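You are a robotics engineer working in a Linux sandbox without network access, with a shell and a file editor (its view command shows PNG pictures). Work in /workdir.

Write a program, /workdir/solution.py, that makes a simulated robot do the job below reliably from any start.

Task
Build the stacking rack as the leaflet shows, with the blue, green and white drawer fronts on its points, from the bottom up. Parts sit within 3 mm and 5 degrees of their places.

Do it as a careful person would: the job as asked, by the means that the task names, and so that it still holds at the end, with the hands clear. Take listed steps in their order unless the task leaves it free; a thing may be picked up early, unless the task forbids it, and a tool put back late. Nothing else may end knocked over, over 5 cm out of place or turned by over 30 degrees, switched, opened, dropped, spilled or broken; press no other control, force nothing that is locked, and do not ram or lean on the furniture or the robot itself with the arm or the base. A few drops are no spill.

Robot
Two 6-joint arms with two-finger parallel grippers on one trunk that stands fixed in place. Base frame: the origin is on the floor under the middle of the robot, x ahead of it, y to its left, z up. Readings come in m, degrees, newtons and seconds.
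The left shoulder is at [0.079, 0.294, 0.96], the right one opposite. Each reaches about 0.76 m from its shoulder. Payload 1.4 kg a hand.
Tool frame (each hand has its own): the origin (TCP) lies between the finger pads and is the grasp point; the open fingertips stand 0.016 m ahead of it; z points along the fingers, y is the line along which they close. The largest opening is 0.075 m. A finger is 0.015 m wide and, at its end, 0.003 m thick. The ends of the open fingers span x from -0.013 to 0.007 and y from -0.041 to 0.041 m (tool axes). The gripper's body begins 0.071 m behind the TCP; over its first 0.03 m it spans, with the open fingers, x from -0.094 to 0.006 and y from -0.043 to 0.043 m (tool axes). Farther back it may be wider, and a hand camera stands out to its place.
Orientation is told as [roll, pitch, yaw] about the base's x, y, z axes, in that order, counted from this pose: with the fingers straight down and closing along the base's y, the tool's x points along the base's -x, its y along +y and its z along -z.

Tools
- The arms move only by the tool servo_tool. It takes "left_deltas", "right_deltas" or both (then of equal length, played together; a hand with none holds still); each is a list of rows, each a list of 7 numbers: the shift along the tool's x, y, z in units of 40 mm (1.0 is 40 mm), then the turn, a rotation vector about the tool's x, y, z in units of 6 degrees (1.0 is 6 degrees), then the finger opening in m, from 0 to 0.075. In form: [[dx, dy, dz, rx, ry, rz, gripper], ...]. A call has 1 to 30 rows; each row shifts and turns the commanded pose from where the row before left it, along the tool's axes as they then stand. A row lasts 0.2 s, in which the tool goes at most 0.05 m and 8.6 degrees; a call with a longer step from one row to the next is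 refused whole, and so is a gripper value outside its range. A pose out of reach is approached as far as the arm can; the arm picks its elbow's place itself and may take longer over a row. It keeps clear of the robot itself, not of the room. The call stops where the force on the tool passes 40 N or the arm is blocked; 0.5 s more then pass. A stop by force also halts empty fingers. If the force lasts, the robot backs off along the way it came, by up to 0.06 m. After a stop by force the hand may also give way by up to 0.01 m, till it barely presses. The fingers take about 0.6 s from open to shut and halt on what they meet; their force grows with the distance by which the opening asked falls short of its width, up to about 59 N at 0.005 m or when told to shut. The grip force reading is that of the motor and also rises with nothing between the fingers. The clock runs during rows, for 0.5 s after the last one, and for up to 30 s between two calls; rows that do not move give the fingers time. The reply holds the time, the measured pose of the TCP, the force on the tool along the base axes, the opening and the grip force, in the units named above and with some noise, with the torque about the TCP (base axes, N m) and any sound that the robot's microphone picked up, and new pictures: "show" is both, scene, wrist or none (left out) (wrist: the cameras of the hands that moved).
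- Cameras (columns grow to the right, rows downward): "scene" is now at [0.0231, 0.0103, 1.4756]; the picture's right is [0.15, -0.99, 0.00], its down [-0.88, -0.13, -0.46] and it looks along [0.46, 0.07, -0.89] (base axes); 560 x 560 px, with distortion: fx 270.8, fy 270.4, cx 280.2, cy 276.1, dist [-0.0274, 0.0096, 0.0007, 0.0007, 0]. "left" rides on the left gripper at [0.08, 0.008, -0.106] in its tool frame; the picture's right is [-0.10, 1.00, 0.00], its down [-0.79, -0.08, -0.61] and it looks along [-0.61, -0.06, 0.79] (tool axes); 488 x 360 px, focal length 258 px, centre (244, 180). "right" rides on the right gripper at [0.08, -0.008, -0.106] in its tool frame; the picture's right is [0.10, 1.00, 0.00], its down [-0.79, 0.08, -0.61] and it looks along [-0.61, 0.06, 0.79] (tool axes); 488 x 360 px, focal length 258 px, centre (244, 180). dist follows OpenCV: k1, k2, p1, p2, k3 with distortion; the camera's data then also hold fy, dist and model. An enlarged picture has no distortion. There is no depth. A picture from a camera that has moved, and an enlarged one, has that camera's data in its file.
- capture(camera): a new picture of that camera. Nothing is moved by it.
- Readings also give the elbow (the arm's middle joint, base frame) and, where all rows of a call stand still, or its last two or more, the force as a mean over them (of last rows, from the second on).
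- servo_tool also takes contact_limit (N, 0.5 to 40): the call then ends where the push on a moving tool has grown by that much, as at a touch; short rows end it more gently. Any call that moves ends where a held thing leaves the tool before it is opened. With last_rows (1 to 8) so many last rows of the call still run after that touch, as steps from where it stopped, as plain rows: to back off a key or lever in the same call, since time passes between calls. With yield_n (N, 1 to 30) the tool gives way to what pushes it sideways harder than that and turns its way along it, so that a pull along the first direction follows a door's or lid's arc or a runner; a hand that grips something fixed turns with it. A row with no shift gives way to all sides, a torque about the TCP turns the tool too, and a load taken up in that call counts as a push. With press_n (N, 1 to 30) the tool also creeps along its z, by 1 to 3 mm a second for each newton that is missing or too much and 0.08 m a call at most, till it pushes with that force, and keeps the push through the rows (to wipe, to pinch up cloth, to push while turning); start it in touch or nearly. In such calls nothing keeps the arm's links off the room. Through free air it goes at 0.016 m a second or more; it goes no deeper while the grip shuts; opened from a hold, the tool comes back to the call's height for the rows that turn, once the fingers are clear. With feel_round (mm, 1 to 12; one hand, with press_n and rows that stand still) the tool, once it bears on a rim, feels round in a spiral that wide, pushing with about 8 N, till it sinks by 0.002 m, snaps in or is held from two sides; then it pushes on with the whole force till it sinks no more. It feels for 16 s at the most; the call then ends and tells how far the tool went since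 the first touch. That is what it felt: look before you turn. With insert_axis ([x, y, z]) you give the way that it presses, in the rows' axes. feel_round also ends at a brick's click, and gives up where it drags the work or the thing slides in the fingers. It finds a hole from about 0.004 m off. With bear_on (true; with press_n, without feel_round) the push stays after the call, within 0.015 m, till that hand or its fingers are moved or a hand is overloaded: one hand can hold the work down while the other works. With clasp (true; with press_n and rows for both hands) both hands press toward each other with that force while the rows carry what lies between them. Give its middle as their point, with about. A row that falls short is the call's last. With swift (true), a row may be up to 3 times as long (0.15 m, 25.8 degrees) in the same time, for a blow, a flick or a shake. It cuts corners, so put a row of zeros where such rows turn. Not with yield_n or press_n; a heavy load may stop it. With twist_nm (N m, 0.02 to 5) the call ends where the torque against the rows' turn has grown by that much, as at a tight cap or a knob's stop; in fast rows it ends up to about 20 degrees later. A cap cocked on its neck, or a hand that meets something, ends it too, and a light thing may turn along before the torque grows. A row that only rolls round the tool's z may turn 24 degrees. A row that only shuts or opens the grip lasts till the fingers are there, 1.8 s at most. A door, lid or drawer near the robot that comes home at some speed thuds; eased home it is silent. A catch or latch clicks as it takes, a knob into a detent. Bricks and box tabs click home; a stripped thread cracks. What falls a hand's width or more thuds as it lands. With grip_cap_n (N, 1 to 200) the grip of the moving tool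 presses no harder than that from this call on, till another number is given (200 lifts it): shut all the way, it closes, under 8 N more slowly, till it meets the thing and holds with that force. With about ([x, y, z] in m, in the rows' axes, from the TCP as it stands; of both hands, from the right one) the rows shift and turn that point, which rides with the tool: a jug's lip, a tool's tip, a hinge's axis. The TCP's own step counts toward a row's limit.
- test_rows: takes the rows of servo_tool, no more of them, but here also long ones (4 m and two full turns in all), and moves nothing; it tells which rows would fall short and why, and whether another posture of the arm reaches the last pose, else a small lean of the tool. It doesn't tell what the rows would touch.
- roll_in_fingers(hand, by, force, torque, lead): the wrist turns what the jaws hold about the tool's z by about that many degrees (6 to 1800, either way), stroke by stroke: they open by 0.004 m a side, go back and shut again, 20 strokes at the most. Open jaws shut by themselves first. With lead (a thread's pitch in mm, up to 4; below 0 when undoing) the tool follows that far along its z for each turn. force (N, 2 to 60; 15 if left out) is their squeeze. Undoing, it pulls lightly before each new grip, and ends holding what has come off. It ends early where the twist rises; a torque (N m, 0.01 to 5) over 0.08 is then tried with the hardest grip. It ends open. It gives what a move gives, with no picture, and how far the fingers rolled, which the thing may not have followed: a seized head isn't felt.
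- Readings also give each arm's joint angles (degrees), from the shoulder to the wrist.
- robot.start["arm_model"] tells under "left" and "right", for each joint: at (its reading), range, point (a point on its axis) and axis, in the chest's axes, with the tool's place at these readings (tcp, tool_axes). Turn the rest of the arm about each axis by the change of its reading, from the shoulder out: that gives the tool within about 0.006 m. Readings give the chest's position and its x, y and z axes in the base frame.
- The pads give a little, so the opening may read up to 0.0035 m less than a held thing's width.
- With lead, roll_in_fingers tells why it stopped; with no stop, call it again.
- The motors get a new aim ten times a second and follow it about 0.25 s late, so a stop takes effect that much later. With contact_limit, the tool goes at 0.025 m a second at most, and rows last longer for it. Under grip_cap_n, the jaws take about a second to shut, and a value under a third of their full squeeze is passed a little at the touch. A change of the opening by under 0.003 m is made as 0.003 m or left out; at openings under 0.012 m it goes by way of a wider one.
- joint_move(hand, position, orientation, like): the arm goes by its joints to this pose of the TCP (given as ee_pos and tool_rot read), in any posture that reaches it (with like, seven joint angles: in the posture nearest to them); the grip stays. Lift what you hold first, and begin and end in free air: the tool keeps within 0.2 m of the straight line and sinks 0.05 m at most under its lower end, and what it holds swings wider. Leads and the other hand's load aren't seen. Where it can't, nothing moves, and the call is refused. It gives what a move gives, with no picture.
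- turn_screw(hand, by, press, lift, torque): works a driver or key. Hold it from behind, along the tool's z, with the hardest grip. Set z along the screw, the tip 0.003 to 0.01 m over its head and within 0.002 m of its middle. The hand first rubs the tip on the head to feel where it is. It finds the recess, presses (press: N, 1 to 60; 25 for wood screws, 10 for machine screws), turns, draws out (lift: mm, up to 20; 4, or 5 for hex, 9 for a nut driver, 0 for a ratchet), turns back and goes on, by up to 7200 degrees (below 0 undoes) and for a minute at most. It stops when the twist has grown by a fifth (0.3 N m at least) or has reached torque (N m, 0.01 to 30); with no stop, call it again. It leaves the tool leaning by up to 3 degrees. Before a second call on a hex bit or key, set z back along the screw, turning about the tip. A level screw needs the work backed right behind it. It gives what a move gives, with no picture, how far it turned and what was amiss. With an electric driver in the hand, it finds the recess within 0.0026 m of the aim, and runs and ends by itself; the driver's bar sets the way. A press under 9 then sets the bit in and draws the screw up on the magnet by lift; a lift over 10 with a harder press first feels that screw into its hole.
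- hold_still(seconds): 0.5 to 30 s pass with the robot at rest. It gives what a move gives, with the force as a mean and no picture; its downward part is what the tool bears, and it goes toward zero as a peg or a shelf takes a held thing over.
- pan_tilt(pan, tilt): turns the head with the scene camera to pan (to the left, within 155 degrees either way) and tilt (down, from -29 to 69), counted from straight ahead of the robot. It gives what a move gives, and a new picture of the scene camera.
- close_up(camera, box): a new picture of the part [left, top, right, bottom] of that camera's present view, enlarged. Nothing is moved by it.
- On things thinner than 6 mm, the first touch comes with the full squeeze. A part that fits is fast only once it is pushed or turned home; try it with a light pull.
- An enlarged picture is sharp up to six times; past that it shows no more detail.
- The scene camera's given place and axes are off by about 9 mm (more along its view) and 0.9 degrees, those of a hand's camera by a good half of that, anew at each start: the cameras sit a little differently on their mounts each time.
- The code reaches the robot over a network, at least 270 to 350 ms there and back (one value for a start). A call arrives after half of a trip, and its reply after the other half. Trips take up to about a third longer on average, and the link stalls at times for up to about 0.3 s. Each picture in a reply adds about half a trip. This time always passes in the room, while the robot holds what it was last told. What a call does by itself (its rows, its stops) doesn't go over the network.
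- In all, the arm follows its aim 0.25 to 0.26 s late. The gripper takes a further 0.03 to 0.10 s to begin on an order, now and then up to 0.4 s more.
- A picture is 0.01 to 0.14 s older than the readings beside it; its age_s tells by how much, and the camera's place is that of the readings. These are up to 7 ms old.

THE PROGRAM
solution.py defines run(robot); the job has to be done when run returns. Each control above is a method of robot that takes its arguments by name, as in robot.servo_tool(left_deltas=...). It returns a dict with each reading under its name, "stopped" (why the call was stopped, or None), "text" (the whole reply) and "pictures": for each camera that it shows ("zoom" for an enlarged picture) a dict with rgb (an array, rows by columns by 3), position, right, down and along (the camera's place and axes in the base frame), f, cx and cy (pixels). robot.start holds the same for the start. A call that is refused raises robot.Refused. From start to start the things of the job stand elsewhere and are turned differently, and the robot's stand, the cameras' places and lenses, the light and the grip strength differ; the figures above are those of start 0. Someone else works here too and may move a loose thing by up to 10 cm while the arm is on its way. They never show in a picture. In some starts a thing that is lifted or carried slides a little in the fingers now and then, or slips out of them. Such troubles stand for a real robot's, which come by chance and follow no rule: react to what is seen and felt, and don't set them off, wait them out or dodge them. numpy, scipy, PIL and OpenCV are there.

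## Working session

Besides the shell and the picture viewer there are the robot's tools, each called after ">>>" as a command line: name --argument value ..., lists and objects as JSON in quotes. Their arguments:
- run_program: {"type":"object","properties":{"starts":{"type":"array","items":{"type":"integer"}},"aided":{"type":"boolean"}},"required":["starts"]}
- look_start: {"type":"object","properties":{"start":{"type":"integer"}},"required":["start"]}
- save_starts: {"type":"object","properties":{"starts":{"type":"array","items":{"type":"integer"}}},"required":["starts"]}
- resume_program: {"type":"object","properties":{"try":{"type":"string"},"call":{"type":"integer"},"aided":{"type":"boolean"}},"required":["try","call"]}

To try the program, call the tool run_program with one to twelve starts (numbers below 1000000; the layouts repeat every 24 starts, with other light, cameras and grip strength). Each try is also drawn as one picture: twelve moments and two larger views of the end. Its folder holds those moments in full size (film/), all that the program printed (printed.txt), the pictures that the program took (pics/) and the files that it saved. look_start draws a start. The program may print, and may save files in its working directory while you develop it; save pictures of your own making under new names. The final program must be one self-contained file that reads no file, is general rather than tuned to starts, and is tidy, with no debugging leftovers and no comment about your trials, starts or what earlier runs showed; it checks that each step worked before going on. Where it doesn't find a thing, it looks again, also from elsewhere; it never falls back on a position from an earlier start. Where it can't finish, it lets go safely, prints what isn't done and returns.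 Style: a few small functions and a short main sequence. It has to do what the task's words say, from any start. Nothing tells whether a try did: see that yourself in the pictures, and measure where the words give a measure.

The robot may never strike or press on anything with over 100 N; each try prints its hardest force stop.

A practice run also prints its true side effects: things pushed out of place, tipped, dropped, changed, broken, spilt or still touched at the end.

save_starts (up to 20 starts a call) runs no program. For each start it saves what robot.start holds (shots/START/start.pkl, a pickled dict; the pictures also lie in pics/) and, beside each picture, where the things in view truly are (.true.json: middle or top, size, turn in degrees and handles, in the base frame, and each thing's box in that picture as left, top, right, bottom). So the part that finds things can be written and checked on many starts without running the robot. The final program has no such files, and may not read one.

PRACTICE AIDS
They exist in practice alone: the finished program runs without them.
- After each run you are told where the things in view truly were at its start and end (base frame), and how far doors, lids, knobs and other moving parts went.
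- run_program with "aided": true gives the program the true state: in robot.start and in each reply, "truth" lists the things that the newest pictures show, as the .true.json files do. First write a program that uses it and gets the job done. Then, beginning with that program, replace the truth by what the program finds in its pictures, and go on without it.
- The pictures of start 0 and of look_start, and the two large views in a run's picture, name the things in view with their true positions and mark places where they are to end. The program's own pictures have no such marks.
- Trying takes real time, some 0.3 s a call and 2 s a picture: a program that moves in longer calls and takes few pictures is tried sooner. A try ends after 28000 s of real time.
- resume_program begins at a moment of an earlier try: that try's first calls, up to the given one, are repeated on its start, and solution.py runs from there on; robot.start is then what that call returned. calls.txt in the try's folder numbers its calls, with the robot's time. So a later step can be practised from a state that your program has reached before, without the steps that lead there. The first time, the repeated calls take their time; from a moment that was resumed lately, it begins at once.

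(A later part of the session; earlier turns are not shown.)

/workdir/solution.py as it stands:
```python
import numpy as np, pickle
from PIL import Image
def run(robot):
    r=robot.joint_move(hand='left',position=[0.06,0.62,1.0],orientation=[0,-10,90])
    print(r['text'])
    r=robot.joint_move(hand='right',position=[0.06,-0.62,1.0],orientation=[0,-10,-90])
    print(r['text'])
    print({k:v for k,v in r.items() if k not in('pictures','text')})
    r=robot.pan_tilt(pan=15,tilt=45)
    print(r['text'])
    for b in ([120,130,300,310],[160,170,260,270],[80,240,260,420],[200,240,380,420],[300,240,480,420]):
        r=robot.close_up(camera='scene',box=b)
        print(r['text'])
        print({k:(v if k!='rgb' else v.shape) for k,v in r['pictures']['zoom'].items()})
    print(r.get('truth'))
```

```bash
cd /workdir/runs/004_start0; ls -R; cat calls.txt; head -c 5000 printed.txt
```

```text
.:
calls.txt
film
film.png
pics
printed.txt
solution.py

./film:
00_0s.png
01_0s.png
02_0s.png
03_5s.png
04_5s.png
05_5s.png
06_5s.png
07_5s.png
08_5s.png
09_9s.png
10_9s.png
11_9s.png

./pics:
000_left.json
000_left.png
000_right.json
000_right.png
000_scene.json
000_scene.png
003_scene.json
003_scene.png
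004_zoom.json
004_zoom.png
005_zoom.json
005_zoom.png
006_zoom.json
006_zoom.png
007_zoom.json
007_zoom.png
008_zoom.json
008_zoom.png
1 2.1 s joint_move
2 3.9 s joint_move
3 5.5 s pan_tilt
4 6.0 s close_up
5 6.5 s close_up
6 7.1 s close_up
7 7.6 s close_up
8 8.2 s close_up
time: 2.1
left_ee_pos: [0.0595, 0.6217, 0.9984]
left_tool_rot: [0.0, -10.1, 90.0]
left_force: [0.3, 0.7, -0.7]
left_wrist_torque: [0.04, 0.04, 0.02]
left_grip_width: 0.075
left_gripper_force: 0.0
left_joint angles: [-90.1, 11.2, 0.0, 87.1, 71.5, 90.0, -0.1]
left_elbow: [0.06, 0.372, 1.219]
right_ee_pos: [0.2848, -0.4284, 1.011]
right_tool_rot: [-0.7, -0.1, -0.2]
right_force: [-0.1, -0.3, 0.6]
right_wrist_torque: [0.02, 0.01, 0.0]
right_grip_width: 0.075
right_gripper_force: 0.1
right_joint angles: [-25.2, 5.6, 0.0, 91.7, 82.3, 90.6, -25.0]
right_elbow: [0.1012, -0.319, 1.2231]
chest position: [-0.0001, 0.0, 0.96]
chest axes: [[1.0, 0.0002, 0.0], [-0.0002, 1.0, 0.0], [0.0, 0.0, 1.0]]
head pan, tilt: [8.4, 62.3]
time: 3.9
left_ee_pos: [0.0598, 0.6207, 0.9994]
left_tool_rot: [0.1, -10.1, 89.9]
left_force: [-0.9, 1.0, 0.1]
left_wrist_torque: [0.03, 0.02, -0.02]
left_grip_width: 0.075
left_gripper_force: 0.0
left_joint angles: [-90.0, 11.1, 0.0, 87.1, 71.7, 90.1, -0.1]
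left_elbow: [0.0601, 0.371, 1.219]
right_ee_pos: [0.0599, -0.6203, 1.0001]
right_tool_rot: [0.0, -10.3, -89.6]
right_force: [0.6, 2.5, -1.7]
right_wrist_torque: [-0.02, 0.02, -0.02]
right_grip_width: 0.075
right_gripper_force: 0.1
right_joint angles: [-90.0, 10.8, 0.0, 87.2, 71.6, 89.9, -0.4]
right_elbow: [0.0601, -0.3691, 1.219]
chest position: [0.0, 0.0, 0.96]
chest axes: [[1.0, -0.0002, 0.0], [0.0002, 1.0, 0.0], [0.0, 0.0, 1.0]]
head pan, tilt: [8.4, 62.3]
{'stopped': None, 'time': 3.9, 'left_ee_pos': [0.0598, 0.6207, 0.9994], 'left_tool_rot': [0.1, -10.1, 89.9], 'left_force': [-0.9, 1.0, 0.1], 'left_wrist_torque': [0.03, 0.02, -0.02], 'left_grip_width': 0.075, 'left_gripper_force': 0.0, 'left_joint angles': [-90.0, 11.1, 0.0, 87.1, 71.7, 90.1, -0.1], 'left_elbow': [0.0601, 0.371, 1.219], 'right_ee_pos': [0.0599, -0.6203, 1.0001], 'right_tool_rot': [0.0, -10.3, -89.6], 'right_force': [0.6, 2.5, -1.7], 'right_wrist_torque': [-0.02, 0.02, -0.02], 'right_grip_width': 0.075, 'right_gripper_force': 0.1, 'right_joint angles': [-90.0, 10.8, 0.0, 87.2, 71.6, 89.9, -0.4], 'right_elbow': [0.0601, -0.3691, 1.219], 'chest position': [0.0, 0.0, 0.96], 'chest axes': [[1.0, -0.0002, 0.0], [0.0002, 1.0, 0.0], [0.0, 0.0, 1.0]], 'head pan, tilt': [8.4, 62.3], 'truth': [{'name': 'rack base', 'centre': [0.588, 0.299, 0.764], 'size': [0.23, 0.176, 0.048], 'yaw': -93.0, 'tilt': 0, 'foot_top_z': [0.74, 0.788]}, {'name': 'pointed rail', 'centre': [0.446, 0.032, 0.751], 'size': [0.026, 0.158, 0.022], 'yaw': 77.0, 'tilt': 0, 'foot_top_z': [0.74, 0.762]}, {'name': 'pointed rail', 'centre': [0.564, -0.056, 0.751], 'size': [0.026, 0.158, 0.022], 'yaw': -94.0, 'tilt': 0, 'foot_top_z': [0.74, 0.762]}, {'name': 'blue slab front', 'centre': [0.524, 0.576, 0.761], 'size': [0.24, 0.09, 0.042], 'yaw': -86.0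, 'tilt': 0, 'foot_top_z': [0.74, 0.782]}, {'name': 'rack post', 'centre': [0.37, -0.079, 0.785], 'size': [0.022, 0.022, 0.09], 'yaw': -122.0, 'tilt': 0, 'foot_top_z': [0.74, 0.83]}, {'name': 'rack post', 'centre': [0.426, -0.055, 0.785], 'size': [0.022, 0.022, 0.09], 'yaw': -61.0, 'tilt': 0, 'foot_top_z': [0.74, 0.83]}, {'name': 'rack post', 'centre': [0.517, -0.158, 0.785], 'size': [0.022, 0.022, 0.09], 'yaw': -93.0, 'tilt': 0, 'foot_top_z': [0.74, 0.83]}, {'name': 'rack post', 'centre': [0.627, -0.151, 0.785], 'size': [0.022, 0.022, 0.09], 'yaw': -101.0, 'tilt': 0, 'foot_top_z': [0.74, 0.83]}, {'name': 'pointed rail', 'centre': [0.486, 0.101, 0.751], 'size': [0.026, 0.158, 0.022], 'yaw': -90.0, 'tilt': 0, 'foot_top_z': [0.74, 0.762]}, {'name': 'pointed rail', 'centre': [0.446, -0.306, 0.751], 'size': [0.026, 0.158, 0.022], 'yaw': 77.0, 'tilt': 0, 'foot_top_z': [0.74, 0.762]}, {'name': 'green slab front', 'centre': [0.655, 0.57, 0.761], 'size': [0.24, 0.09, 0.042], 'yaw': -85.0, 'tilt': 0, 'foot_top_z': [0.74, 0.782]}, {'name': 'rack post', 'centre': [0.404, -0.132, 0.785], 'size': [0.022, 0.022, 0.09], 'yaw': -107.0, 'tilt': 0, 'foot_top_z': [0.74, 0.83]}, {'name': 'rack post', 'centre': [0.465, -0.166, 0.785], 'size': [0.022, 0.022, 0.09], 'yaw': -115.0, 'tilt': 0, 'foot_top_z': [0.74, 0.83]}, {'name': 'rack post', 'centre': [0.507, -0.206, 0.785], 'size': [0.022, 0.022, 0.09], 'yaw': -89.0, 'tilt': 0, 'foot_top_z': [0.74, 0.83]}, {'name': 'rack post', 'centre': [0.653, -0.212, 0.785], 'size': [0.022, 0.022, 0.09], 'yaw': -54.0, 'tilt': 0, 'foot_top_z': [0.74, 0.83]}, {'name': 'pointed rail', 'centre': [0.765, 0.176, 0.751], 'size': [0.026, 0.158, 0.022], 'yaw': 44.0, 'tilt': 0, 'foot_top_z': [0.74, 0.762]}]}
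time: 5.5
left_ee_pos: [0.0597, 0.6207, 0.9994]
left_tool_rot: [0.1, -10.1, 90.0]
left_force: [0.9, 1.6, 0.0]
left_wrist_torque: [0.03, 0.0, 0.02]
left_grip_width: 0.075
left_gripper_force: 0.0
left_joint angles: [-90.0, 11.1, 0.0, 87.1, 71.7, 90.1, -0.1]
left_elbow: [0.0601, 0.371, 1.219]
right_ee_pos: [0.0597, -0.6203, 1.0002]
right_tool_rot: [-0.1, -10.3, -89.6]
right_force: [0.0, 1.5, -0.7]
right_wrist_torque: [-0.01, 0.03, 0.0]
right_grip_width: 0.075
right_grippe
```

View /workdir/runs/004_start0/film.png

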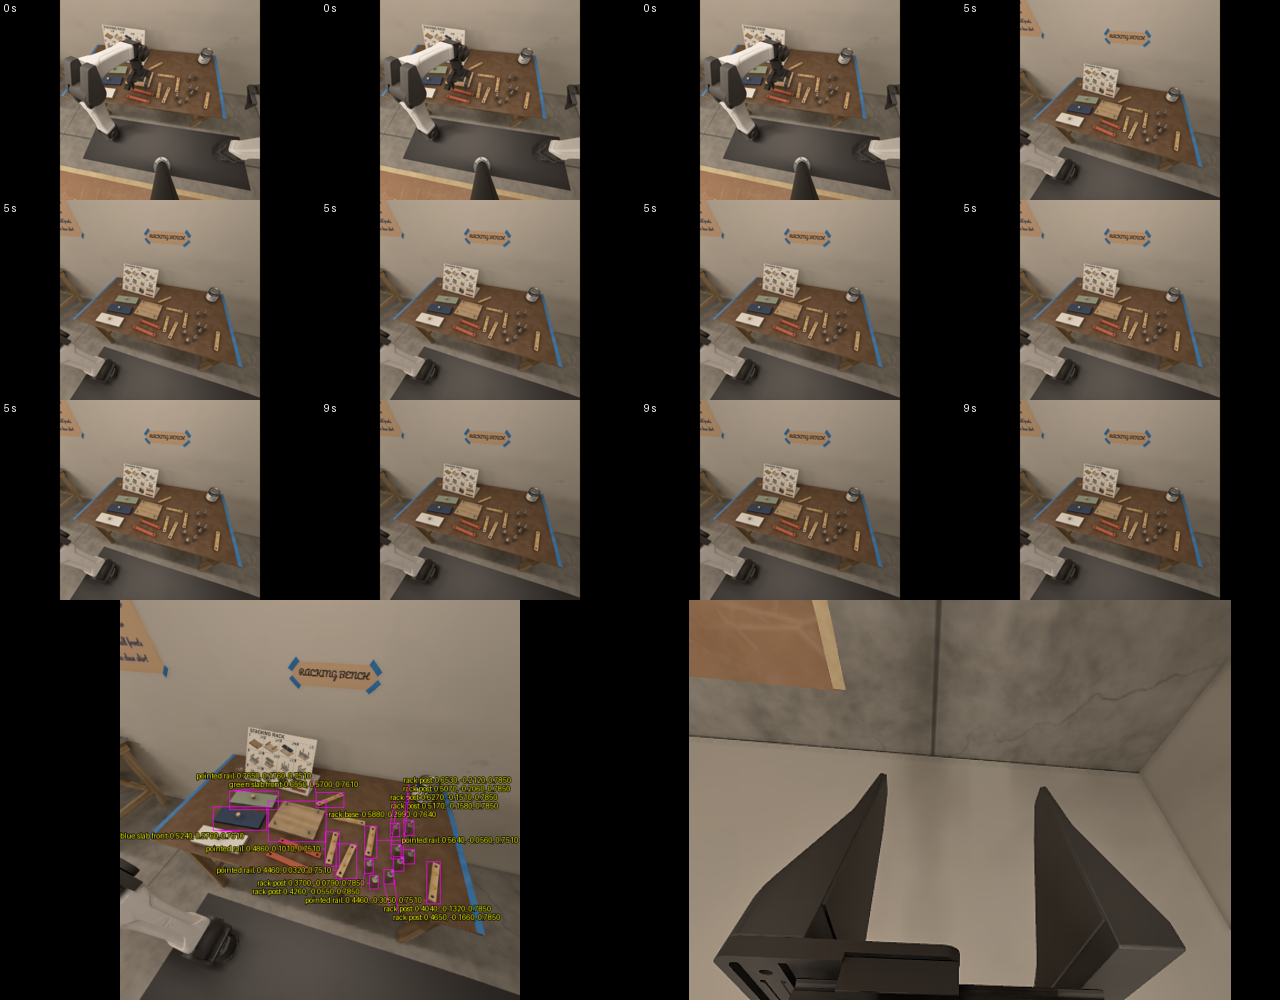

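View /workdir/runs/004_start0/pics/005_zoom.png

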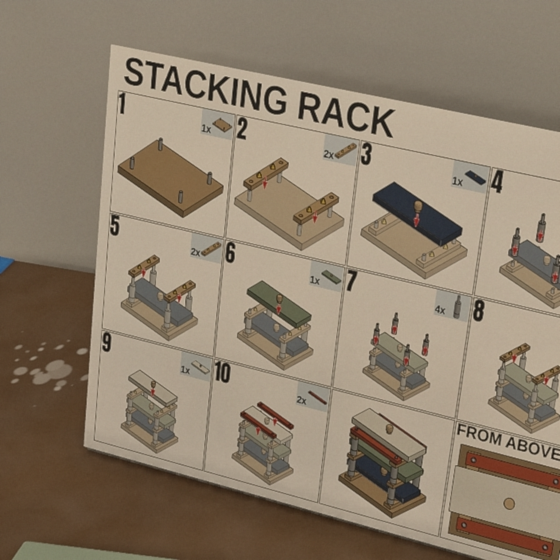

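View /workdir/runs/004_start0/pics/006_zoom.png

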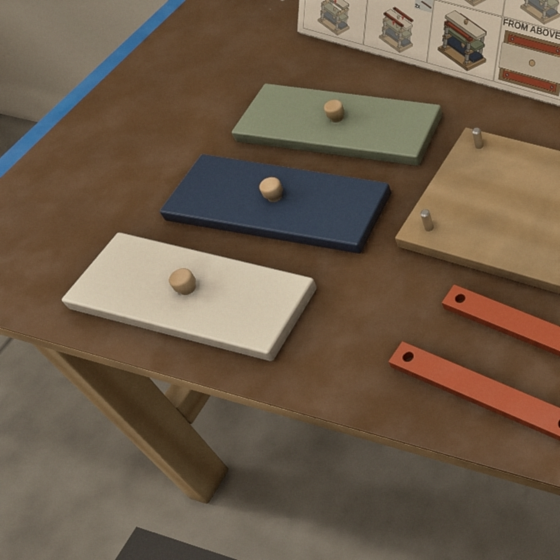

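View /workdir/runs/004_start0/pics/007_zoom.png

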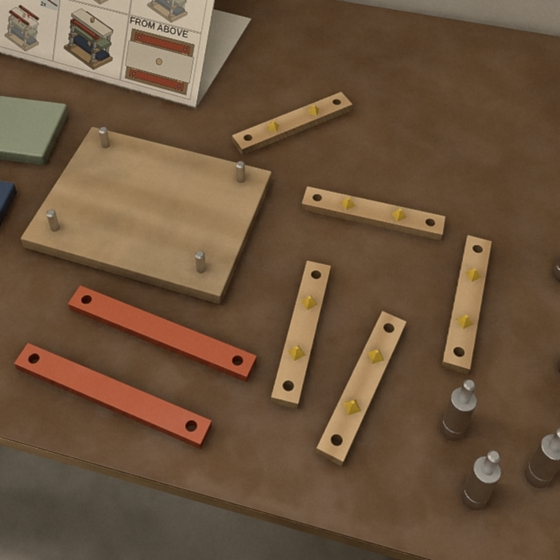

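```bash
cd /workdir; cat > dev/base_exp.py <<'EOF'
import numpy as np, json, time
from scipy.spatial.transform import Rotation as Rot
DOWN=np.diag([-1.,1,-1])
def rpy(r,p,y): return Rot.from_euler('xyz',[r,p,y],degrees=True).as_matrix()@DOWN
def to_rpy(R): return Rot.from_matrix(R@DOWN).as_euler('xyz',degrees=True)
class Bot:
    def __init__(s,robot):
        s.robot=robot; s.last=robot.start; s.n=0; s.cmd={}
        s.f=open('log.jsonl','w')
        for h in('left','right'): s.cmd[h]=s.pose(h)
    def call(s,name,tag=None,**k):
        t=time.time()
        r=getattr(s.robot,name)(**k); s.n+=1
        if 'left_ee_pos' in r: s.last=r
        s.f.write(json.dumps(dict(n=s.n,name=name,tag=tag,args=k,dt=time.time()-t,r={a:b for a,b in r.items() if a not in('pictures','arm_model')}),default=lambda x:x.tolist())+'\n'); s.f.flush()
        return r
    def pose(s,h): return np.array(s.last[h+'_ee_pos']),rpy(*s.last[h+'_tool_rot'])
    def jm(s,h,p,o):
        r=s.call('joint_move',hand=h,position=list(p),orientation=list(o)); s.cmd[h]=(np.array(p,float),rpy(*o)); return r
    def go(s,h,p,R=None,g=0.075,step=0.03,still=1,tag=None,**k):
        p0,R0=s.cmd[h]; R=R0 if R is None else R; p=np.array(p,float)
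        rv=Rot.from_matrix(R0.T@R).as_rotvec()
        n=int(max(1,np.ceil(np.linalg.norm(p-p0)/step),np.ceil(np.degrees(np.linalg.norm(rv))/7)))
        rows=[];Rc=R0
        for i in range(n):
            rows.append([*(Rc.T@(p-p0)/n/0.04),*(np.degrees(rv)/n/6),g]); Rc=Rc@Rot.from_rotvec(rv/n).as_matrix()
        rows+=[[0,0,0,0,0,0,g]]*still
        while rows:
            r=s.call('servo_tool',tag=tag,**{h+'_deltas':[[float(x) for x in w] for w in rows[:30]]},**k); rows=rows[30:]
        s.cmd[h]=(p,R); pm,Rm=s.pose(h)
        print(s.n,tag,'cmd',p.round(4),'err mm',((pm-p)*1000).round(1),'deg',np.degrees(Rot.from_matrix(Rm@R.T).as_rotvec()).round(1),'F',r[h+'_force'],'w',r[h+'_grip_width'],r['stopped'])
        return r
EOF
cat dev/base_exp.py > solution.py; cat >> solution.py <<'EOF'
def run(robot):
    b=Bot(robot)
    b.jm('left',[0.06,0.62,1.0],[0,-10,90]); b.jm('right',[0.06,-0.62,1.0],[0,-10,-90])
    b.call('pan_tilt',pan=15,tilt=45)
    for box in ([175,172,235,232],[220,180,280,240],[175,215,235,275],[220,220,280,280]):
        b.call('close_up',camera='scene',box=box)
    b.jm('left',[0.46,0.30,0.92],[0,-10,0])
    b.go('left',[0.46,0.30,0.92],tag='still',show='wrist')
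    b.go('left',[0.46,0.30,0.92],tag='still')
    b.go('left',[0.46,0.30,0.92],tag='still')
    p=np.array([0.46,0.30,0.86])
    b.go('left',p,tag='down',show='wrist')
    for ax in range(3):
        for d in (1,1,1,1,-1,-1,-1,-1,-1,-1,1,1):
            p=p.copy(); p[ax]+=d*0.001
            b.go('left',p,tag=f'step{ax}{d:+d}')
    b.go('left',[0.52,0.20,0.82],rpy(0,-15,-10),tag='pin',show='wrist')
    b.call('close_up',camera='left',box=[163,120,325,240])
    b.go('left',[0.42,0.10,0.79],rpy(0,0,0),tag='rail',show='wrist')
    b.call('close_up',camera='left',box=[163,120,325,240])
    b.go('left',[0.40,0.10,0.90],rpy(0,0,0))
    b.go('left',[0.36,-0.07,0.88],rpy(0,-15,-45),tag='post',show='wrist')
    b.call('close_up',camera='left',box=[163,30,325,150])
    print(b.last['text'])
EOF
```

```text
(no output)
```

>>> run_program --starts '[0]' --aided true

```text
start 0: the program ran to its end; ended at 72 s after 55 calls; force stops 0; side effects: none; picture: runs/005_start0/film.png
truly, at the start (base frame, m): rack base middle [0.588, 0.299, 0.764], turned -93.0 degrees; pointed rail middle [0.446, 0.032, 0.751], turned 77.0 degrees; pointed rail middle [0.564, -0.056, 0.751], turned -94.0 degrees; blue slab front middle [0.524, 0.576, 0.761], turned -86.0 degrees; rack post middle [0.37, -0.079, 0.785], turned -122.0 degrees; rack post middle [0.426, -0.055, 0.785], turned -61.0 degrees; rack post middle [0.517, -0.158, 0.785], turned -93.0 degrees; rack post middle [0.627, -0.151, 0.785], turned -101.0 degrees; pointed rail middle [0.486, 0.101, 0.751], turned -90.0 degrees; pointed rail middle [0.446, -0.306, 0.751], turned 77.0 degrees; green slab front middle [0.655, 0.57, 0.761], turned -85.0 degrees; rack post middle [0.404, -0.132, 0.785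], turned -107.0 degrees; rack post middle [0.465, -0.166, 0.785], turned -115.0 degrees; rack post middle [0.507, -0.206, 0.785], turned -89.0 degrees; rack post middle [0.653, -0.212, 0.785], turned -54.0 degrees; pointed rail middle [0.765, 0.176, 0.751], turned 44.0 degrees
truly, at the end (base frame, m): rack base middle [0.588, 0.299, 0.764], turned -93.0 degrees; pointed rail middle [0.446, 0.032, 0.751], turned 77.0 degrees; pointed rail middle [0.564, -0.056, 0.751], turned -94.0 degrees; blue slab front middle [0.524, 0.576, 0.761], turned -86.0 degrees; rack post middle [0.37, -0.079, 0.785], turned -122.0 degrees; rack post middle [0.426, -0.055, 0.785], turned -61.0 degrees; rack post middle [0.517, -0.158, 0.785], turned -93.0 degrees; pointed rail middle [0.486, 0.101, 0.751], turned -90.0 degrees; pointed rail middle [0.446, -0.306, 0.751], turned 77.0 degrees; green slab front middle [0.655, 0.57, 0.761], turned -85.0 degrees; rack post middle [0.404, -0.132, 0.785], turned -107.0 degrees; rack post middle [0.465, -0.166, 0.785], turned -115.0 degrees; rack post middle [0.507, -0.206, 0.785], turned -89.0 degrees; rack post middle [0.653, -0.212, 0.785], turned -54.0 degrees; pointed rail middle [0.765, 0.176, 0.751], turned 44.0 degrees; pointed rail middle [0.651, 0.058, 0.751], turned -1.0 degrees
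.8 -1.9] deg [-0.1  0.3 -0. ] F [-0.7, -0.2, -1.1] w 0.075 None
38 step2+1 cmd [0.46  0.3   0.862] err mm [-0.9 -1.3 -2.8] deg [-0.1  0.3 -0. ] F [-4.1, 0.2, -0.5] w 0.075 None
39 step2+1 cmd [0.46  0.3   0.863] err mm [-0.9 -0.7 -2.8] deg [-0.1  0.3  0.1] F [-0.6, 0.8, 0.5] w 0.075 None
40 step2+1 cmd [0.46  0.3   0.864] err mm [-1.  -0.7 -3.2] deg [-0.1  0.4  0.1] F [-0.6, 0.5, -1.2] w 0.075 None
41 step2-1 cmd [0.46  0.3   0.863] err mm [-1.  -0.8 -2.2] deg [-0.1  0.4 -0. ] F [1.6, 0.0, 0.4] w 0.075 None
42 step2-1 cmd [0.46  0.3   0.862] err mm [-0.6 -0.9 -1.2] deg [-0.1  0.3 -0. ] F [0.3, 0.3, -1.0] w 0.075 None
43 step2-1 cmd [0.46  0.3   0.861] err mm [-0.1 -1.  -0.3] deg [-0.1  0.2 -0. ] F [0.1, -0.7, 0.3] w 0.075 None
44 step2-1 cmd [0.46 0.3  0.86] err mm [-0.2  0.6  0.4] deg [-0.1  0.1  0.2] F [2.9, -1.4, -0.9] w 0.075 None
45 step2-1 cmd [0.46  0.3   0.859] err mm [ 0.6 -0.6  1.1] deg [-0.1 -0.   0.1] F [0.6, 0.7, -0.4] w 0.075 None
46 step2-1 cmd [0.46  0.3   0.858] err mm [ 1.  -0.7  1.7] deg [-0.1 -0.1  0.1] F [-0.1, -0.8, 0.0] w 0.075 None
47 step2+1 cmd [0.46  0.3   0.859] err mm [ 0.6 -0.7  0.6] deg [-0.1 -0.1  0.1] F [0.6, -0.3, -0.1] w 0.075 None
48 step2+1 cmd [0.46 0.3  0.86] err mm [ 0.3 -0.5 -0.4] deg [-0.1 -0.   0.1] F [-0.2, 0.2, -0.8] w 0.075 None
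49 pin cmd [0.52 0.2  0.82] err mm [0.3 0.  1.5] deg [-0.1 -0.1  0.1] F [-2.1, 1.1, -0.4] w 0.075 None
51 rail cmd [0.42 0.1  0.79] err mm [-0.2  1.1  3.5] deg [-0.1 -0.3 -0.2] F [-1.4, 1.0, 0.9] w 0.075 None
53 None cmd [0.4 0.1 0.9] err mm [ 0.1  3.4 -2.5] deg [0.3 0.3 0.1] F [3.3, -1.5, -1.9] w 0.075 None
54 post cmd [ 0.36 -0.07  0.88] err mm [-0.1  0.8  1.5] deg [-0.1  0.1  0.4] F [-1.1, 1.7, -0.8] w 0.075 None
time: 71.3
left_ee_pos: [0.3599, -0.0692, 0.8815]
left_tool_rot: [-0.2, -15.0, -44.5]
left_force: [-1.1, 1.7, -0.8]
left_wrist_torque: [-0.01, -0.02, 0.01]
left_grip_width: 0.075
left_gripper_force: 0.1
left_joint angles: [50.9, 44.4, 0.0, 64.6, 56.0, 91.5, 6.2]
left_elbow: [0.1889, 0.1409, 1.1479]
right_ee_pos: [0.0598, -0.6209, 1.0009]
right_tool_rot: [-0.1, -10.4, -89.6]
right_force: [0.3, 0.7, 0.0]
right_wrist_torque: [-0.01, 0.01, 0.03]
right_grip_width: 0.075
right_gripper_force: 0.0
right_joint angles: [-90.0, 10.9, 0.0, 87.0, 71.7, 90.0, -0.3]
right_elbow: [0.06, -0.3699, 1.2189]
left joints allow a turn about the tool's z of: [120.0, -110.0]
chest position: [0.0, 0.0, 0.96]
chest axes: [[1.0, 0.0, 0.0], [0.0, 1.0, 0.0], [0.0, 0.0, 1.0]]
head pan, tilt: [15.1, 45.0]
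```

```bash
cd /workdir/runs/; d=$(ls -d */ | tail -1); echo $d; ls $d $d/pics; cat $d/printed.txt
```

```text
005_start0/
005_start0/:
calls.txt
film
film.png
log.jsonl
pics
printed.txt
solution.py

005_start0//pics:
000_left.json
000_left.png
000_right.json
000_right.png
000_scene.json
000_scene.png
003_scene.json
003_scene.png
004_zoom.json
004_zoom.png
005_zoom.json
005_zoom.png
006_zoom.json
006_zoom.png
007_zoom.json
007_zoom.png
009_left.json
009_left.png
013_left.json
013_left.png
059_left.json
059_left.png
061_zoom.json
061_zoom.png
062_left.json
062_left.png
063_zoom.json
063_zoom.png
066_left.json
066_left.png
067_zoom.json
067_zoom.png
9 still cmd [0.46 0.3  0.92] err mm [ 1.4 -2.   1.8] deg [-0.2 -0.6  0.1] F [-1.1, -1.8, -0.9] w 0.075 None
10 still cmd [0.46 0.3  0.92] err mm [ 1.4 -2.   1.8] deg [-0.2 -0.6  0.1] F [-2.1, 0.5, 0.5] w 0.075 None
11 still cmd [0.46 0.3  0.92] err mm [ 1.4 -1.9  1.8] deg [-0.2 -0.5  0.1] F [-1.8, 0.0, -0.1] w 0.075 None
12 down cmd [0.46 0.3  0.86] err mm [-1.  -2.   2.8] deg [-0.2 -0.3  0.1] F [-0.4, 0.4, 0.5] w 0.075 None
13 step0+1 cmd [0.461 0.3   0.86 ] err mm [-1.7 -2.   0.8] deg [-0.2 -0.1  0.1] F [-1.0, 0.1, 0.1] w 0.075 None
14 step0+1 cmd [0.462 0.3   0.86 ] err mm [-0.9 -2.1  1.3] deg [-0.2 -0.2  0.1] F [-1.3, 0.4, -0.8] w 0.075 None
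15 step0+1 cmd [0.463 0.3   0.86 ] err mm [-1.  -2.   1.5] deg [-0.2 -0.2  0.1] F [-1.4, 0.3, -0.3] w 0.075 None
16 step0+1 cmd [0.464 0.3   0.86 ] err mm [-0.5 -1.9  0.8] deg [-0.2 -0.1  0.1] F [-2.3, 1.1, -0.2] w 0.075 None
17 step0-1 cmd [0.463 0.3   0.86 ] err mm [ 0.5 -1.7  0.8] deg [-0.2 -0.1  0.1] F [0.0, -0.2, 0.5] w 0.075 None
18 step0-1 cmd [0.462 0.3   0.86 ] err mm [ 1.5 -1.7  0.8] deg [-0.2 -0.1  0.1] F [-0.5, -0.6, 0.1] w 0.075 None
19 step0-1 cmd [0.461 0.3   0.86 ] err mm [-0.8 -1.7 -1.9] deg [-0.2  0.4  0.1] F [1.5, 0.2, 0.7] w 0.075 None
20 step0-1 cmd [0.46 0.3  0.86] err mm [-0.5 -1.5 -1.6] deg [-0.2  0.4  0.1] F [0.9, 0.0, -0.3] w 0.075 None
21 step0-1 cmd [0.459 0.3   0.86 ] err mm [-0.5 -1.3 -1.7] deg [-0.2  0.4  0.1] F [2.0, 0.1, 0.3] w 0.075 None
22 step0-1 cmd [0.458 0.3   0.86 ] err mm [ 0.4 -1.3 -1.7] deg [-0.2  0.4  0.1] F [1.7, 0.1, 0.5] w 0.075 None
23 step0+1 cmd [0.459 0.3   0.86 ] err mm [-0.6 -1.3 -1.7] deg [-0.2  0.4  0.1] F [2.4, -0.4, -0.1] w 0.075 None
24 step0+1 cmd [0.46 0.3  0.86] err mm [-1.4 -1.5 -1.6] deg [-0.2  0.4 -0. ] F [0.5, 0.9, -0.8] w 0.075 None
25 step1+1 cmd [0.46  0.301 0.86 ] err mm [-1.4 -1.6 -1.5] deg [-0.2  0.4  0.1] F [0.2, -0.3, 0.1] w 0.075 None
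26 step1+1 cmd [0.46  0.302 0.86 ] err mm [-1.3 -1.7 -1.5] deg [-0.1  0.4  0.1] F [-0.5, 0.0, 0.0] w 0.075 None
27 step1+1 cmd [0.46  0.303 0.86 ] err mm [-1.5 -2.2 -1.4] deg [-0.1  0.4  0.1] F [-0.7, -0.1, 0.0] w 0.075 None
28 step1+1 cmd [0.46  0.304 0.86 ] err mm [-1.4 -2.3 -1.4] deg [-0.1  0.4  0.1] F [-0.4, -0.3, 0.0] w 0.075 None
29 step1-1 cmd [0.46  0.303 0.86 ] err mm [-1.2 -1.6 -1.1] deg [-0.1  0.4 -0. ] F [-0.4, -0.3, -0.4] w 0.075 None
30 step1-1 cmd [0.46  0.302 0.86 ] err mm [-1.2 -1.  -1.1] deg [-0.1  0.4 -0. ] F [0.4, 0.0, -1.6] w 0.075 None
31 step1-1 cmd [0.46  0.301 0.86 ] err mm [-1.  -0.9 -1.3] deg [-0.1  0.3 -0. ] F [-0.4, 0.6, 0.3] w 0.075 None
32 step1-1 cmd [0.46 0.3  0.86] err mm [-0.9 -0.2 -1.2] deg [-0.1  0.3 -0. ] F [-0.6, -0.2, 0.5] w 0.075 None
33 step1-1 cmd [0.46  0.299 0.86 ] err mm [-0.9 -0.3 -1.4] deg [-0.1  0.3 -0. ] F [0.5, 1.1, -0.3] w 0.075 None
34 step1-1 cmd [0.46  0.298 0.86 ] err mm [-0.9  0.7 -1.4] deg [-0.1  0.3 -0. ] F [0.6, 0.3, 0.4] w 0.075 None
35 step1+1 cmd [0.46  0.299 0.86 ] err mm [-0.9 -0.4 -1.4] deg [-0.1  0.3 -0. ] F [1.5, -0.6, 0.2] w 0.075 None
36 step1+1 cmd [0.46 0.3  0.86] err mm [-0.8 -0.7 -1.3] deg [-0.1  0.3  0.1] F [-0.1, -0.4, -0.8] w 0.075 None
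37 step2+1 cmd [0.46  0.3   0.861] err mm [-0.8 -0.8 -1.9] deg [-0.1  0.3 -0. ] F [-0.7, -0.2, -1.1] w 0.075 None
38 step2+1 cmd [0.46  0.3   0.862] err mm [-0.9 -1.3 -2.8] deg [-0.1  0.3 -0. ] F [-4.1, 0.2, -0.5] w 0.075 None
39 step2+1 cmd [0.46  0.3   0.863] err mm [-0.9 -0.7 -2.8] deg [-0.1  0.3  0.1] F [-0.6, 0.8, 0.5] w 0.075 None
40 step2+1 cmd [0.46  0.3   0.864] err mm [-1.  -0.7 -3.2] deg [-0.1  0.4  0.1] F [-0.6, 0.5, -1.2] w 0.075 None
41 step2-1 cmd [0.46  0.3   0.863] err mm [-1.  -0.8 -2.2] deg [-0.1  0.4 -0. ] F [1.6, 0.0, 0.4] w 0.075 None
42 step2-1 cmd [0.46  0.3   0.862] err mm [-0.6 -0.9 -1.2] deg [-0.1  0.3 -0. ] F [0.3, 0.3, -1.0] w 0.075 None
43 step2-1 cmd [0.46  0.3   0.861] err mm [-0.1 -1.  -0.3] deg [-0.1  0.2 -0. ] F [0.1, -0.7, 0.3] w 0.075 None
44 step2-1 cmd [0.46 0.3  0.86] err mm [-0.2  0.6  0.4] deg [-0.1  0.1  0.2] F [2.9, -1.4, -0.9] w 0.075 None
45 step2-1 cmd [0.46  0.3   0.859] err mm [ 0.6 -0.6  1.1] deg [-0.1 -0.   0.1] F [0.6, 0.7, -0.4] w 0.075 None
46 step2-1 cmd [0.46  0.3   0.858] err mm [ 1.  -0.7  1.7] deg [-0.1 -0.1  0.1] F [-0.1, -0.8, 0.0] w 0.075 None
47 step2+1 cmd [0.46  0.3   0.859] err mm [ 0.6 -0.7  0.6] deg [-0.1 -0.1  0.1] F [0.6, -0.3, -0.1] w 0.075 None
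48 step2+1 cmd [0.46 0.3  0.86] err mm [ 0.3 -0.5 -0.4] deg [-0.1 -0.   0.1] F [-0.2, 0.2, -0.8] w 0.075 None
49 pin cmd [0.52 0.2  0.82] err mm [0.3 0.  1.5] deg [-0.1 -0.1  0.1] F [-2.1, 1.1, -0.4] w 0.075 None
51 rail cmd [0.42 0.1  0.79] err mm [-0.2  1.1  3.5] deg [-0.1 -0.3 -0.2] F [-1.4, 1.0, 0.9] w 0.075 None
53 None cmd [0.4 0.1 0.9] err mm [ 0.1  3.4 -2.5] deg [0.3 0.3 0.1] F [3.3, -1.5, -1.9] w 0.075 None
54 post cmd [ 0.36 -0.07  0.88] err mm [-0.1  0.8  1.5] deg [-0.1  0.1  0.4] F [-1.1, 1.7, -0.8] w 0.075 None
time: 71.3
left_ee_pos: [0.3599, -0.0692, 0.8815]
left_tool_rot: [-0.2, -15.0, -44.5]
left_force: [-1.1, 1.7, -0.8]
left_wrist_torque: [-0.01, -0.02, 0.01]
left_grip_width: 0.075
left_gripper_force: 0.1
left_joint angles: [50.9, 44.4, 0.0, 64.6, 56.0, 91.5, 6.2]
left_elbow: [0.1889, 0.1409, 1.1479]
right_ee_pos: [0.0598, -0.6209, 1.0009]
right_tool_rot: [-0.1, -10.4, -89.6]
right_force: [0.3, 0.7, 0.0]
right_wrist_torque: [-0.01, 0.01, 0.03]
right_grip_width: 0.075
right_gripper_force: 0.0
right_joint angles: [-90.0, 10.9, 0.0, 87.0, 71.7, 90.0, -0.3]
right_elbow: [0.06, -0.3699, 1.2189]
left joints allow a turn about the tool's z of: [120.0, -110.0]
chest position: [0.0, 0.0, 0.96]
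chest axes: [[1.0, 0.0, 0.0], [0.0, 1.0, 0.0], [0.0, 0.0, 1.0]]
head pan, tilt: [15.1, 45.0]
```

```bash
cd /workdir; cat > dev/mont.py <<'EOF'
import sys,numpy as np
from PIL import Image, ImageDraw
def mont(files,out,cols=2,scale=1.0,labels=None):
    ims=[Image.open(f).convert('RGB') if isinstance(f,str) else Image.fromarray(f) for f in files]
    ims=[i.resize((int(i.width*scale),int(i.height*scale)),Image.LANCZOS) for i in ims]
    w=max(i.width for i in ims);h=max(i.height for i in ims)
    M=Image.new('RGB',(w*cols,h*((len(ims)+cols-1)//cols)))
    for k,i in enumerate(ims):
        t=labels[k] if labels else (files[k].split('/')[-1] if isinstance(files[k],str) else '')
        ImageDraw.Draw(i).text((3,3),str(t),fill=(255,255,0))
        M.paste(i,(k%cols*w,k//cols*h))
    M.save(out)
if __name__=='__main__':
    mont(sys.argv[4:],sys.argv[1],int(sys.argv[2]),float(sys.argv[3]))
EOF
mkdir -p v; P=runs/005_start0/pics; python3 dev/mont.py v/a.png 2 1 $P/004_zoom.png $P/005_zoom.png $P/006_zoom.png $P/007_zoom.png; python3 dev/mont.py v/b.png 2 1.2 $P/009_left.png $P/013_left.png $P/059_left.png $P/061_zoom.png $P/062_left.png $P/063_zoom.png $P/066_left.png $P/067_zoom.png; cat $P/063_zoom.json $P/062_left.json $P/004_zoom.json
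```

```text
{"position": [0.3392, 0.1086, 0.8998], "right": [0.1, 0.995, -0.0015], "down": [0.7829, -0.0778, 0.6172], "along": [0.614, -0.0628, -0.7868], "f": 773.6, "cx": 244.0, "cy": 180.0, "age_s": 0.099}{"position": [0.3392, 0.1086, 0.8997], "right": [0.0997, 0.9951, -0.0016], "down": [0.7833, -0.0776, 0.6167], "along": [0.6136, -0.0627, -0.7872], "f": 257.9, "cx": 244.0, "cy": 180.0, "age_s": 0.093}{"position": [0.0413, 0.0235, 1.5], "right": [0.2603, -0.9655, 0.0], "down": [-0.6827, -0.184, -0.7071], "along": [0.6827, 0.184, -0.7071], "f": 2489.1, "cx": 975.9, "cy": 966.8, "age_s": 0.092}
```

View /workdir/v/a.png

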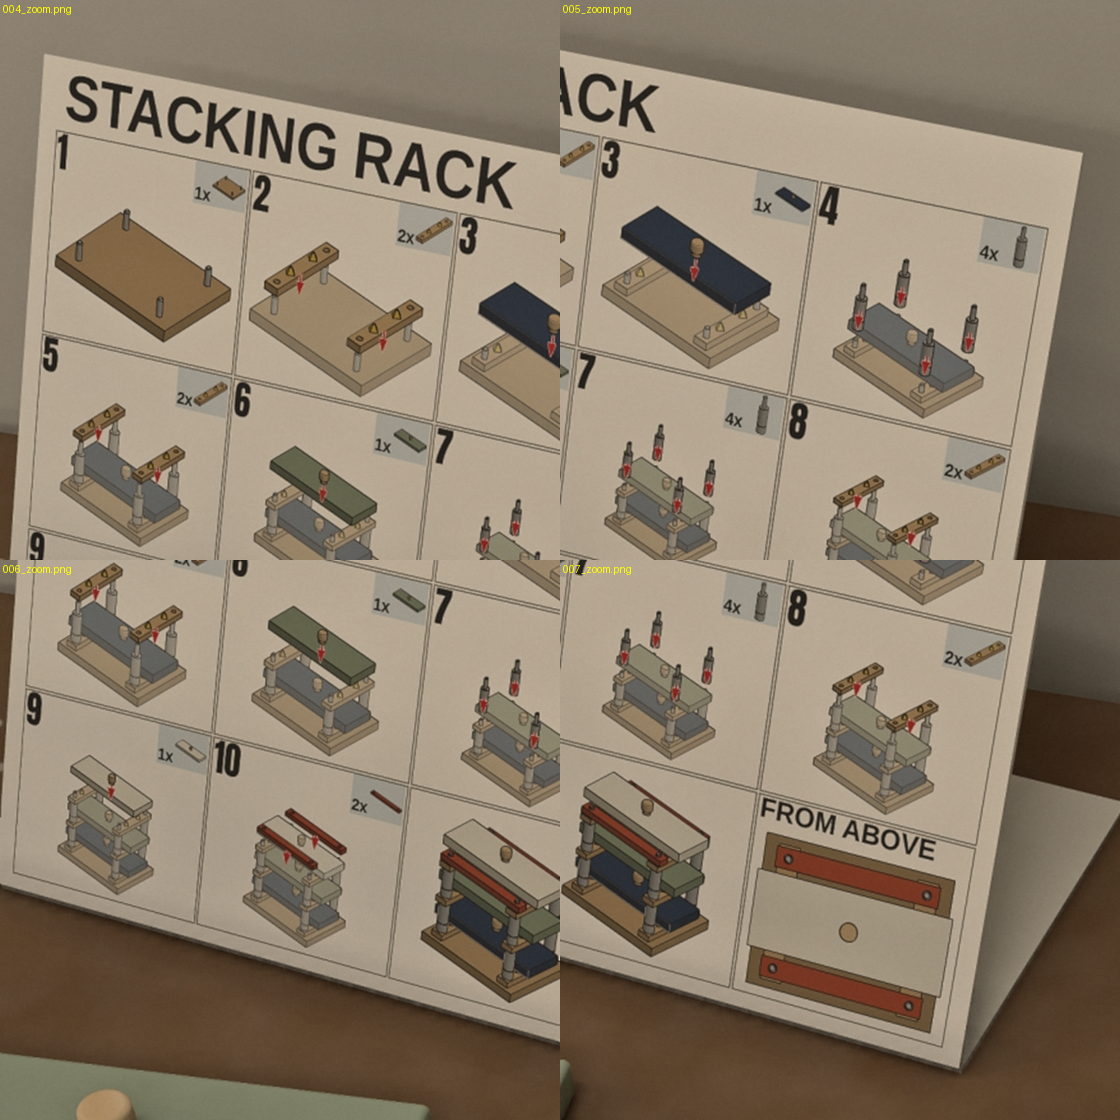

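View /workdir/v/b.png

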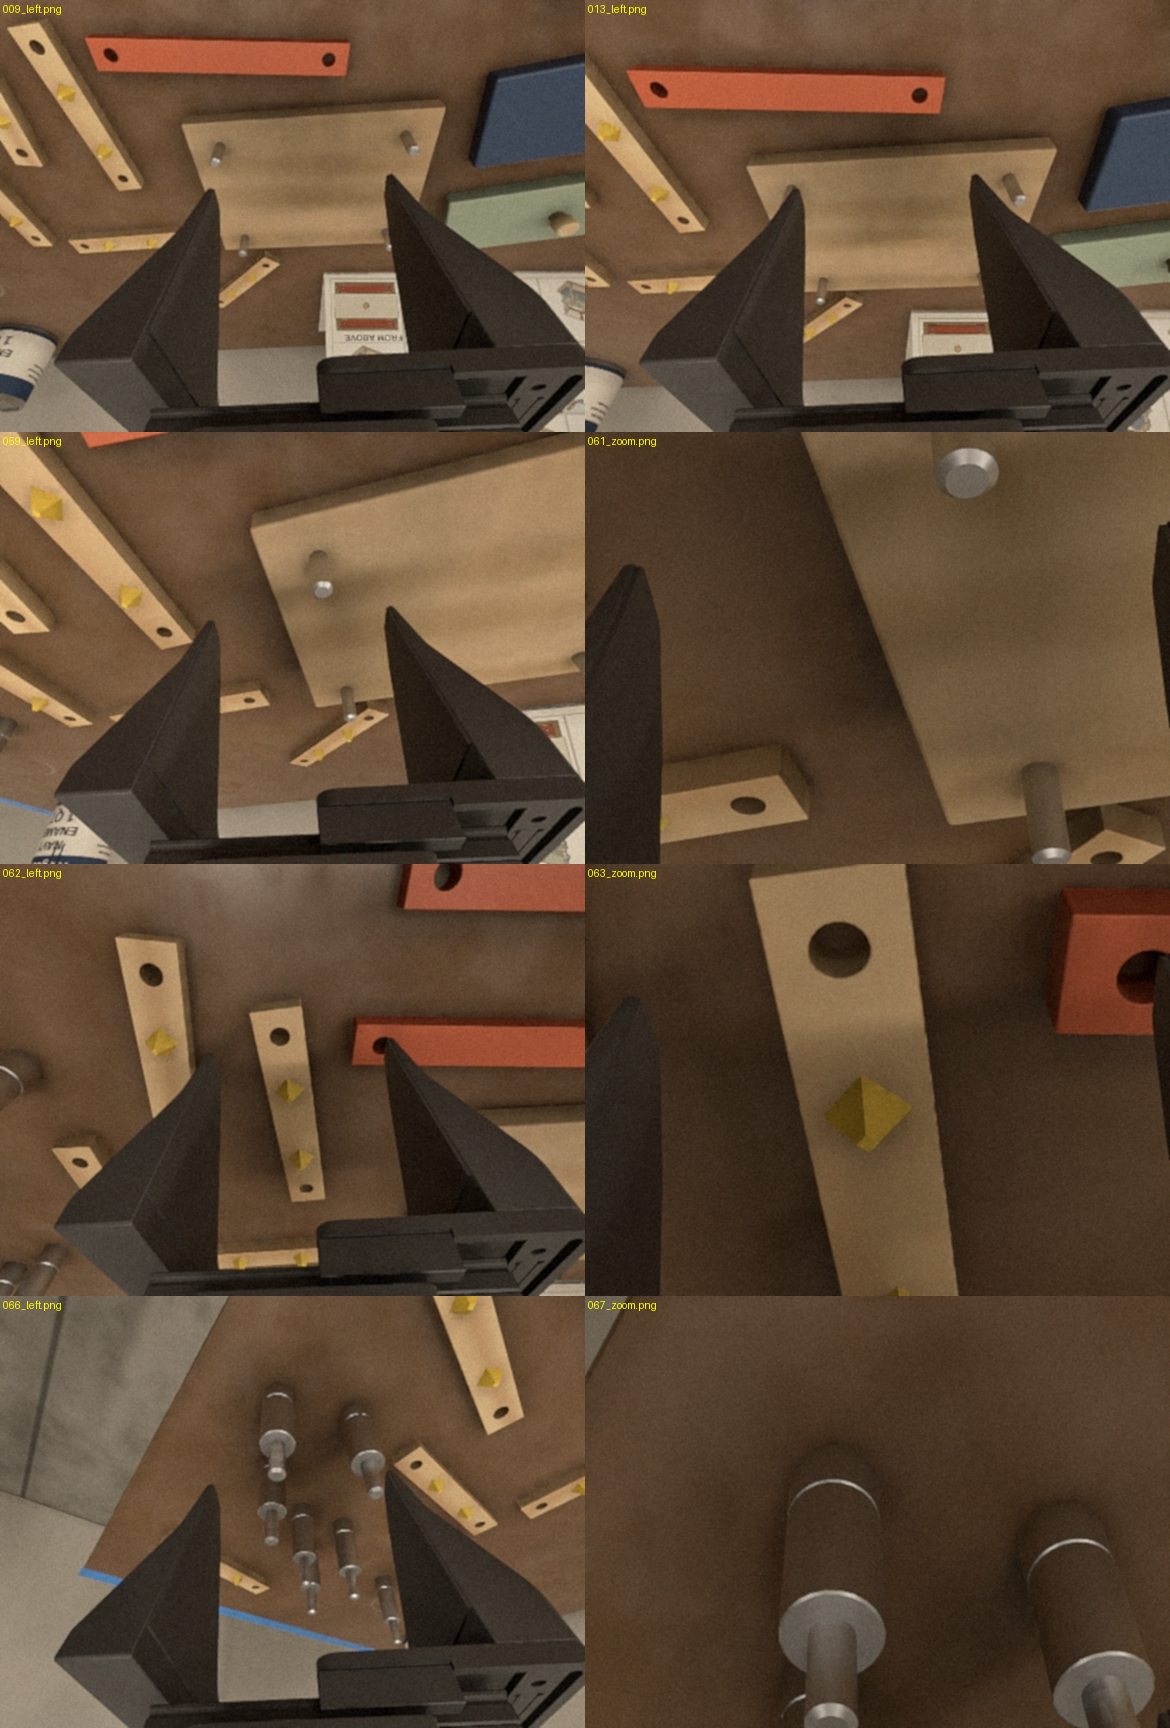

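```bash
cd /workdir; cat dev/base_exp.py > solution.py; cat >> solution.py <<'EOF'
def run(robot):
    b=Bot(robot)
    b.jm('left',[0.06,0.62,1.0],[0,-10,90]); b.jm('right',[0.06,-0.62,1.0],[0,-10,-90])
    for pan,tilt in ((45,50),(10,55),(-25,55)):
        b.call('pan_tilt',pan=pan,tilt=tilt)
        b.call('close_up',camera='scene',box=[160,160,400,400])
EOF
```

```text
(no output)
```

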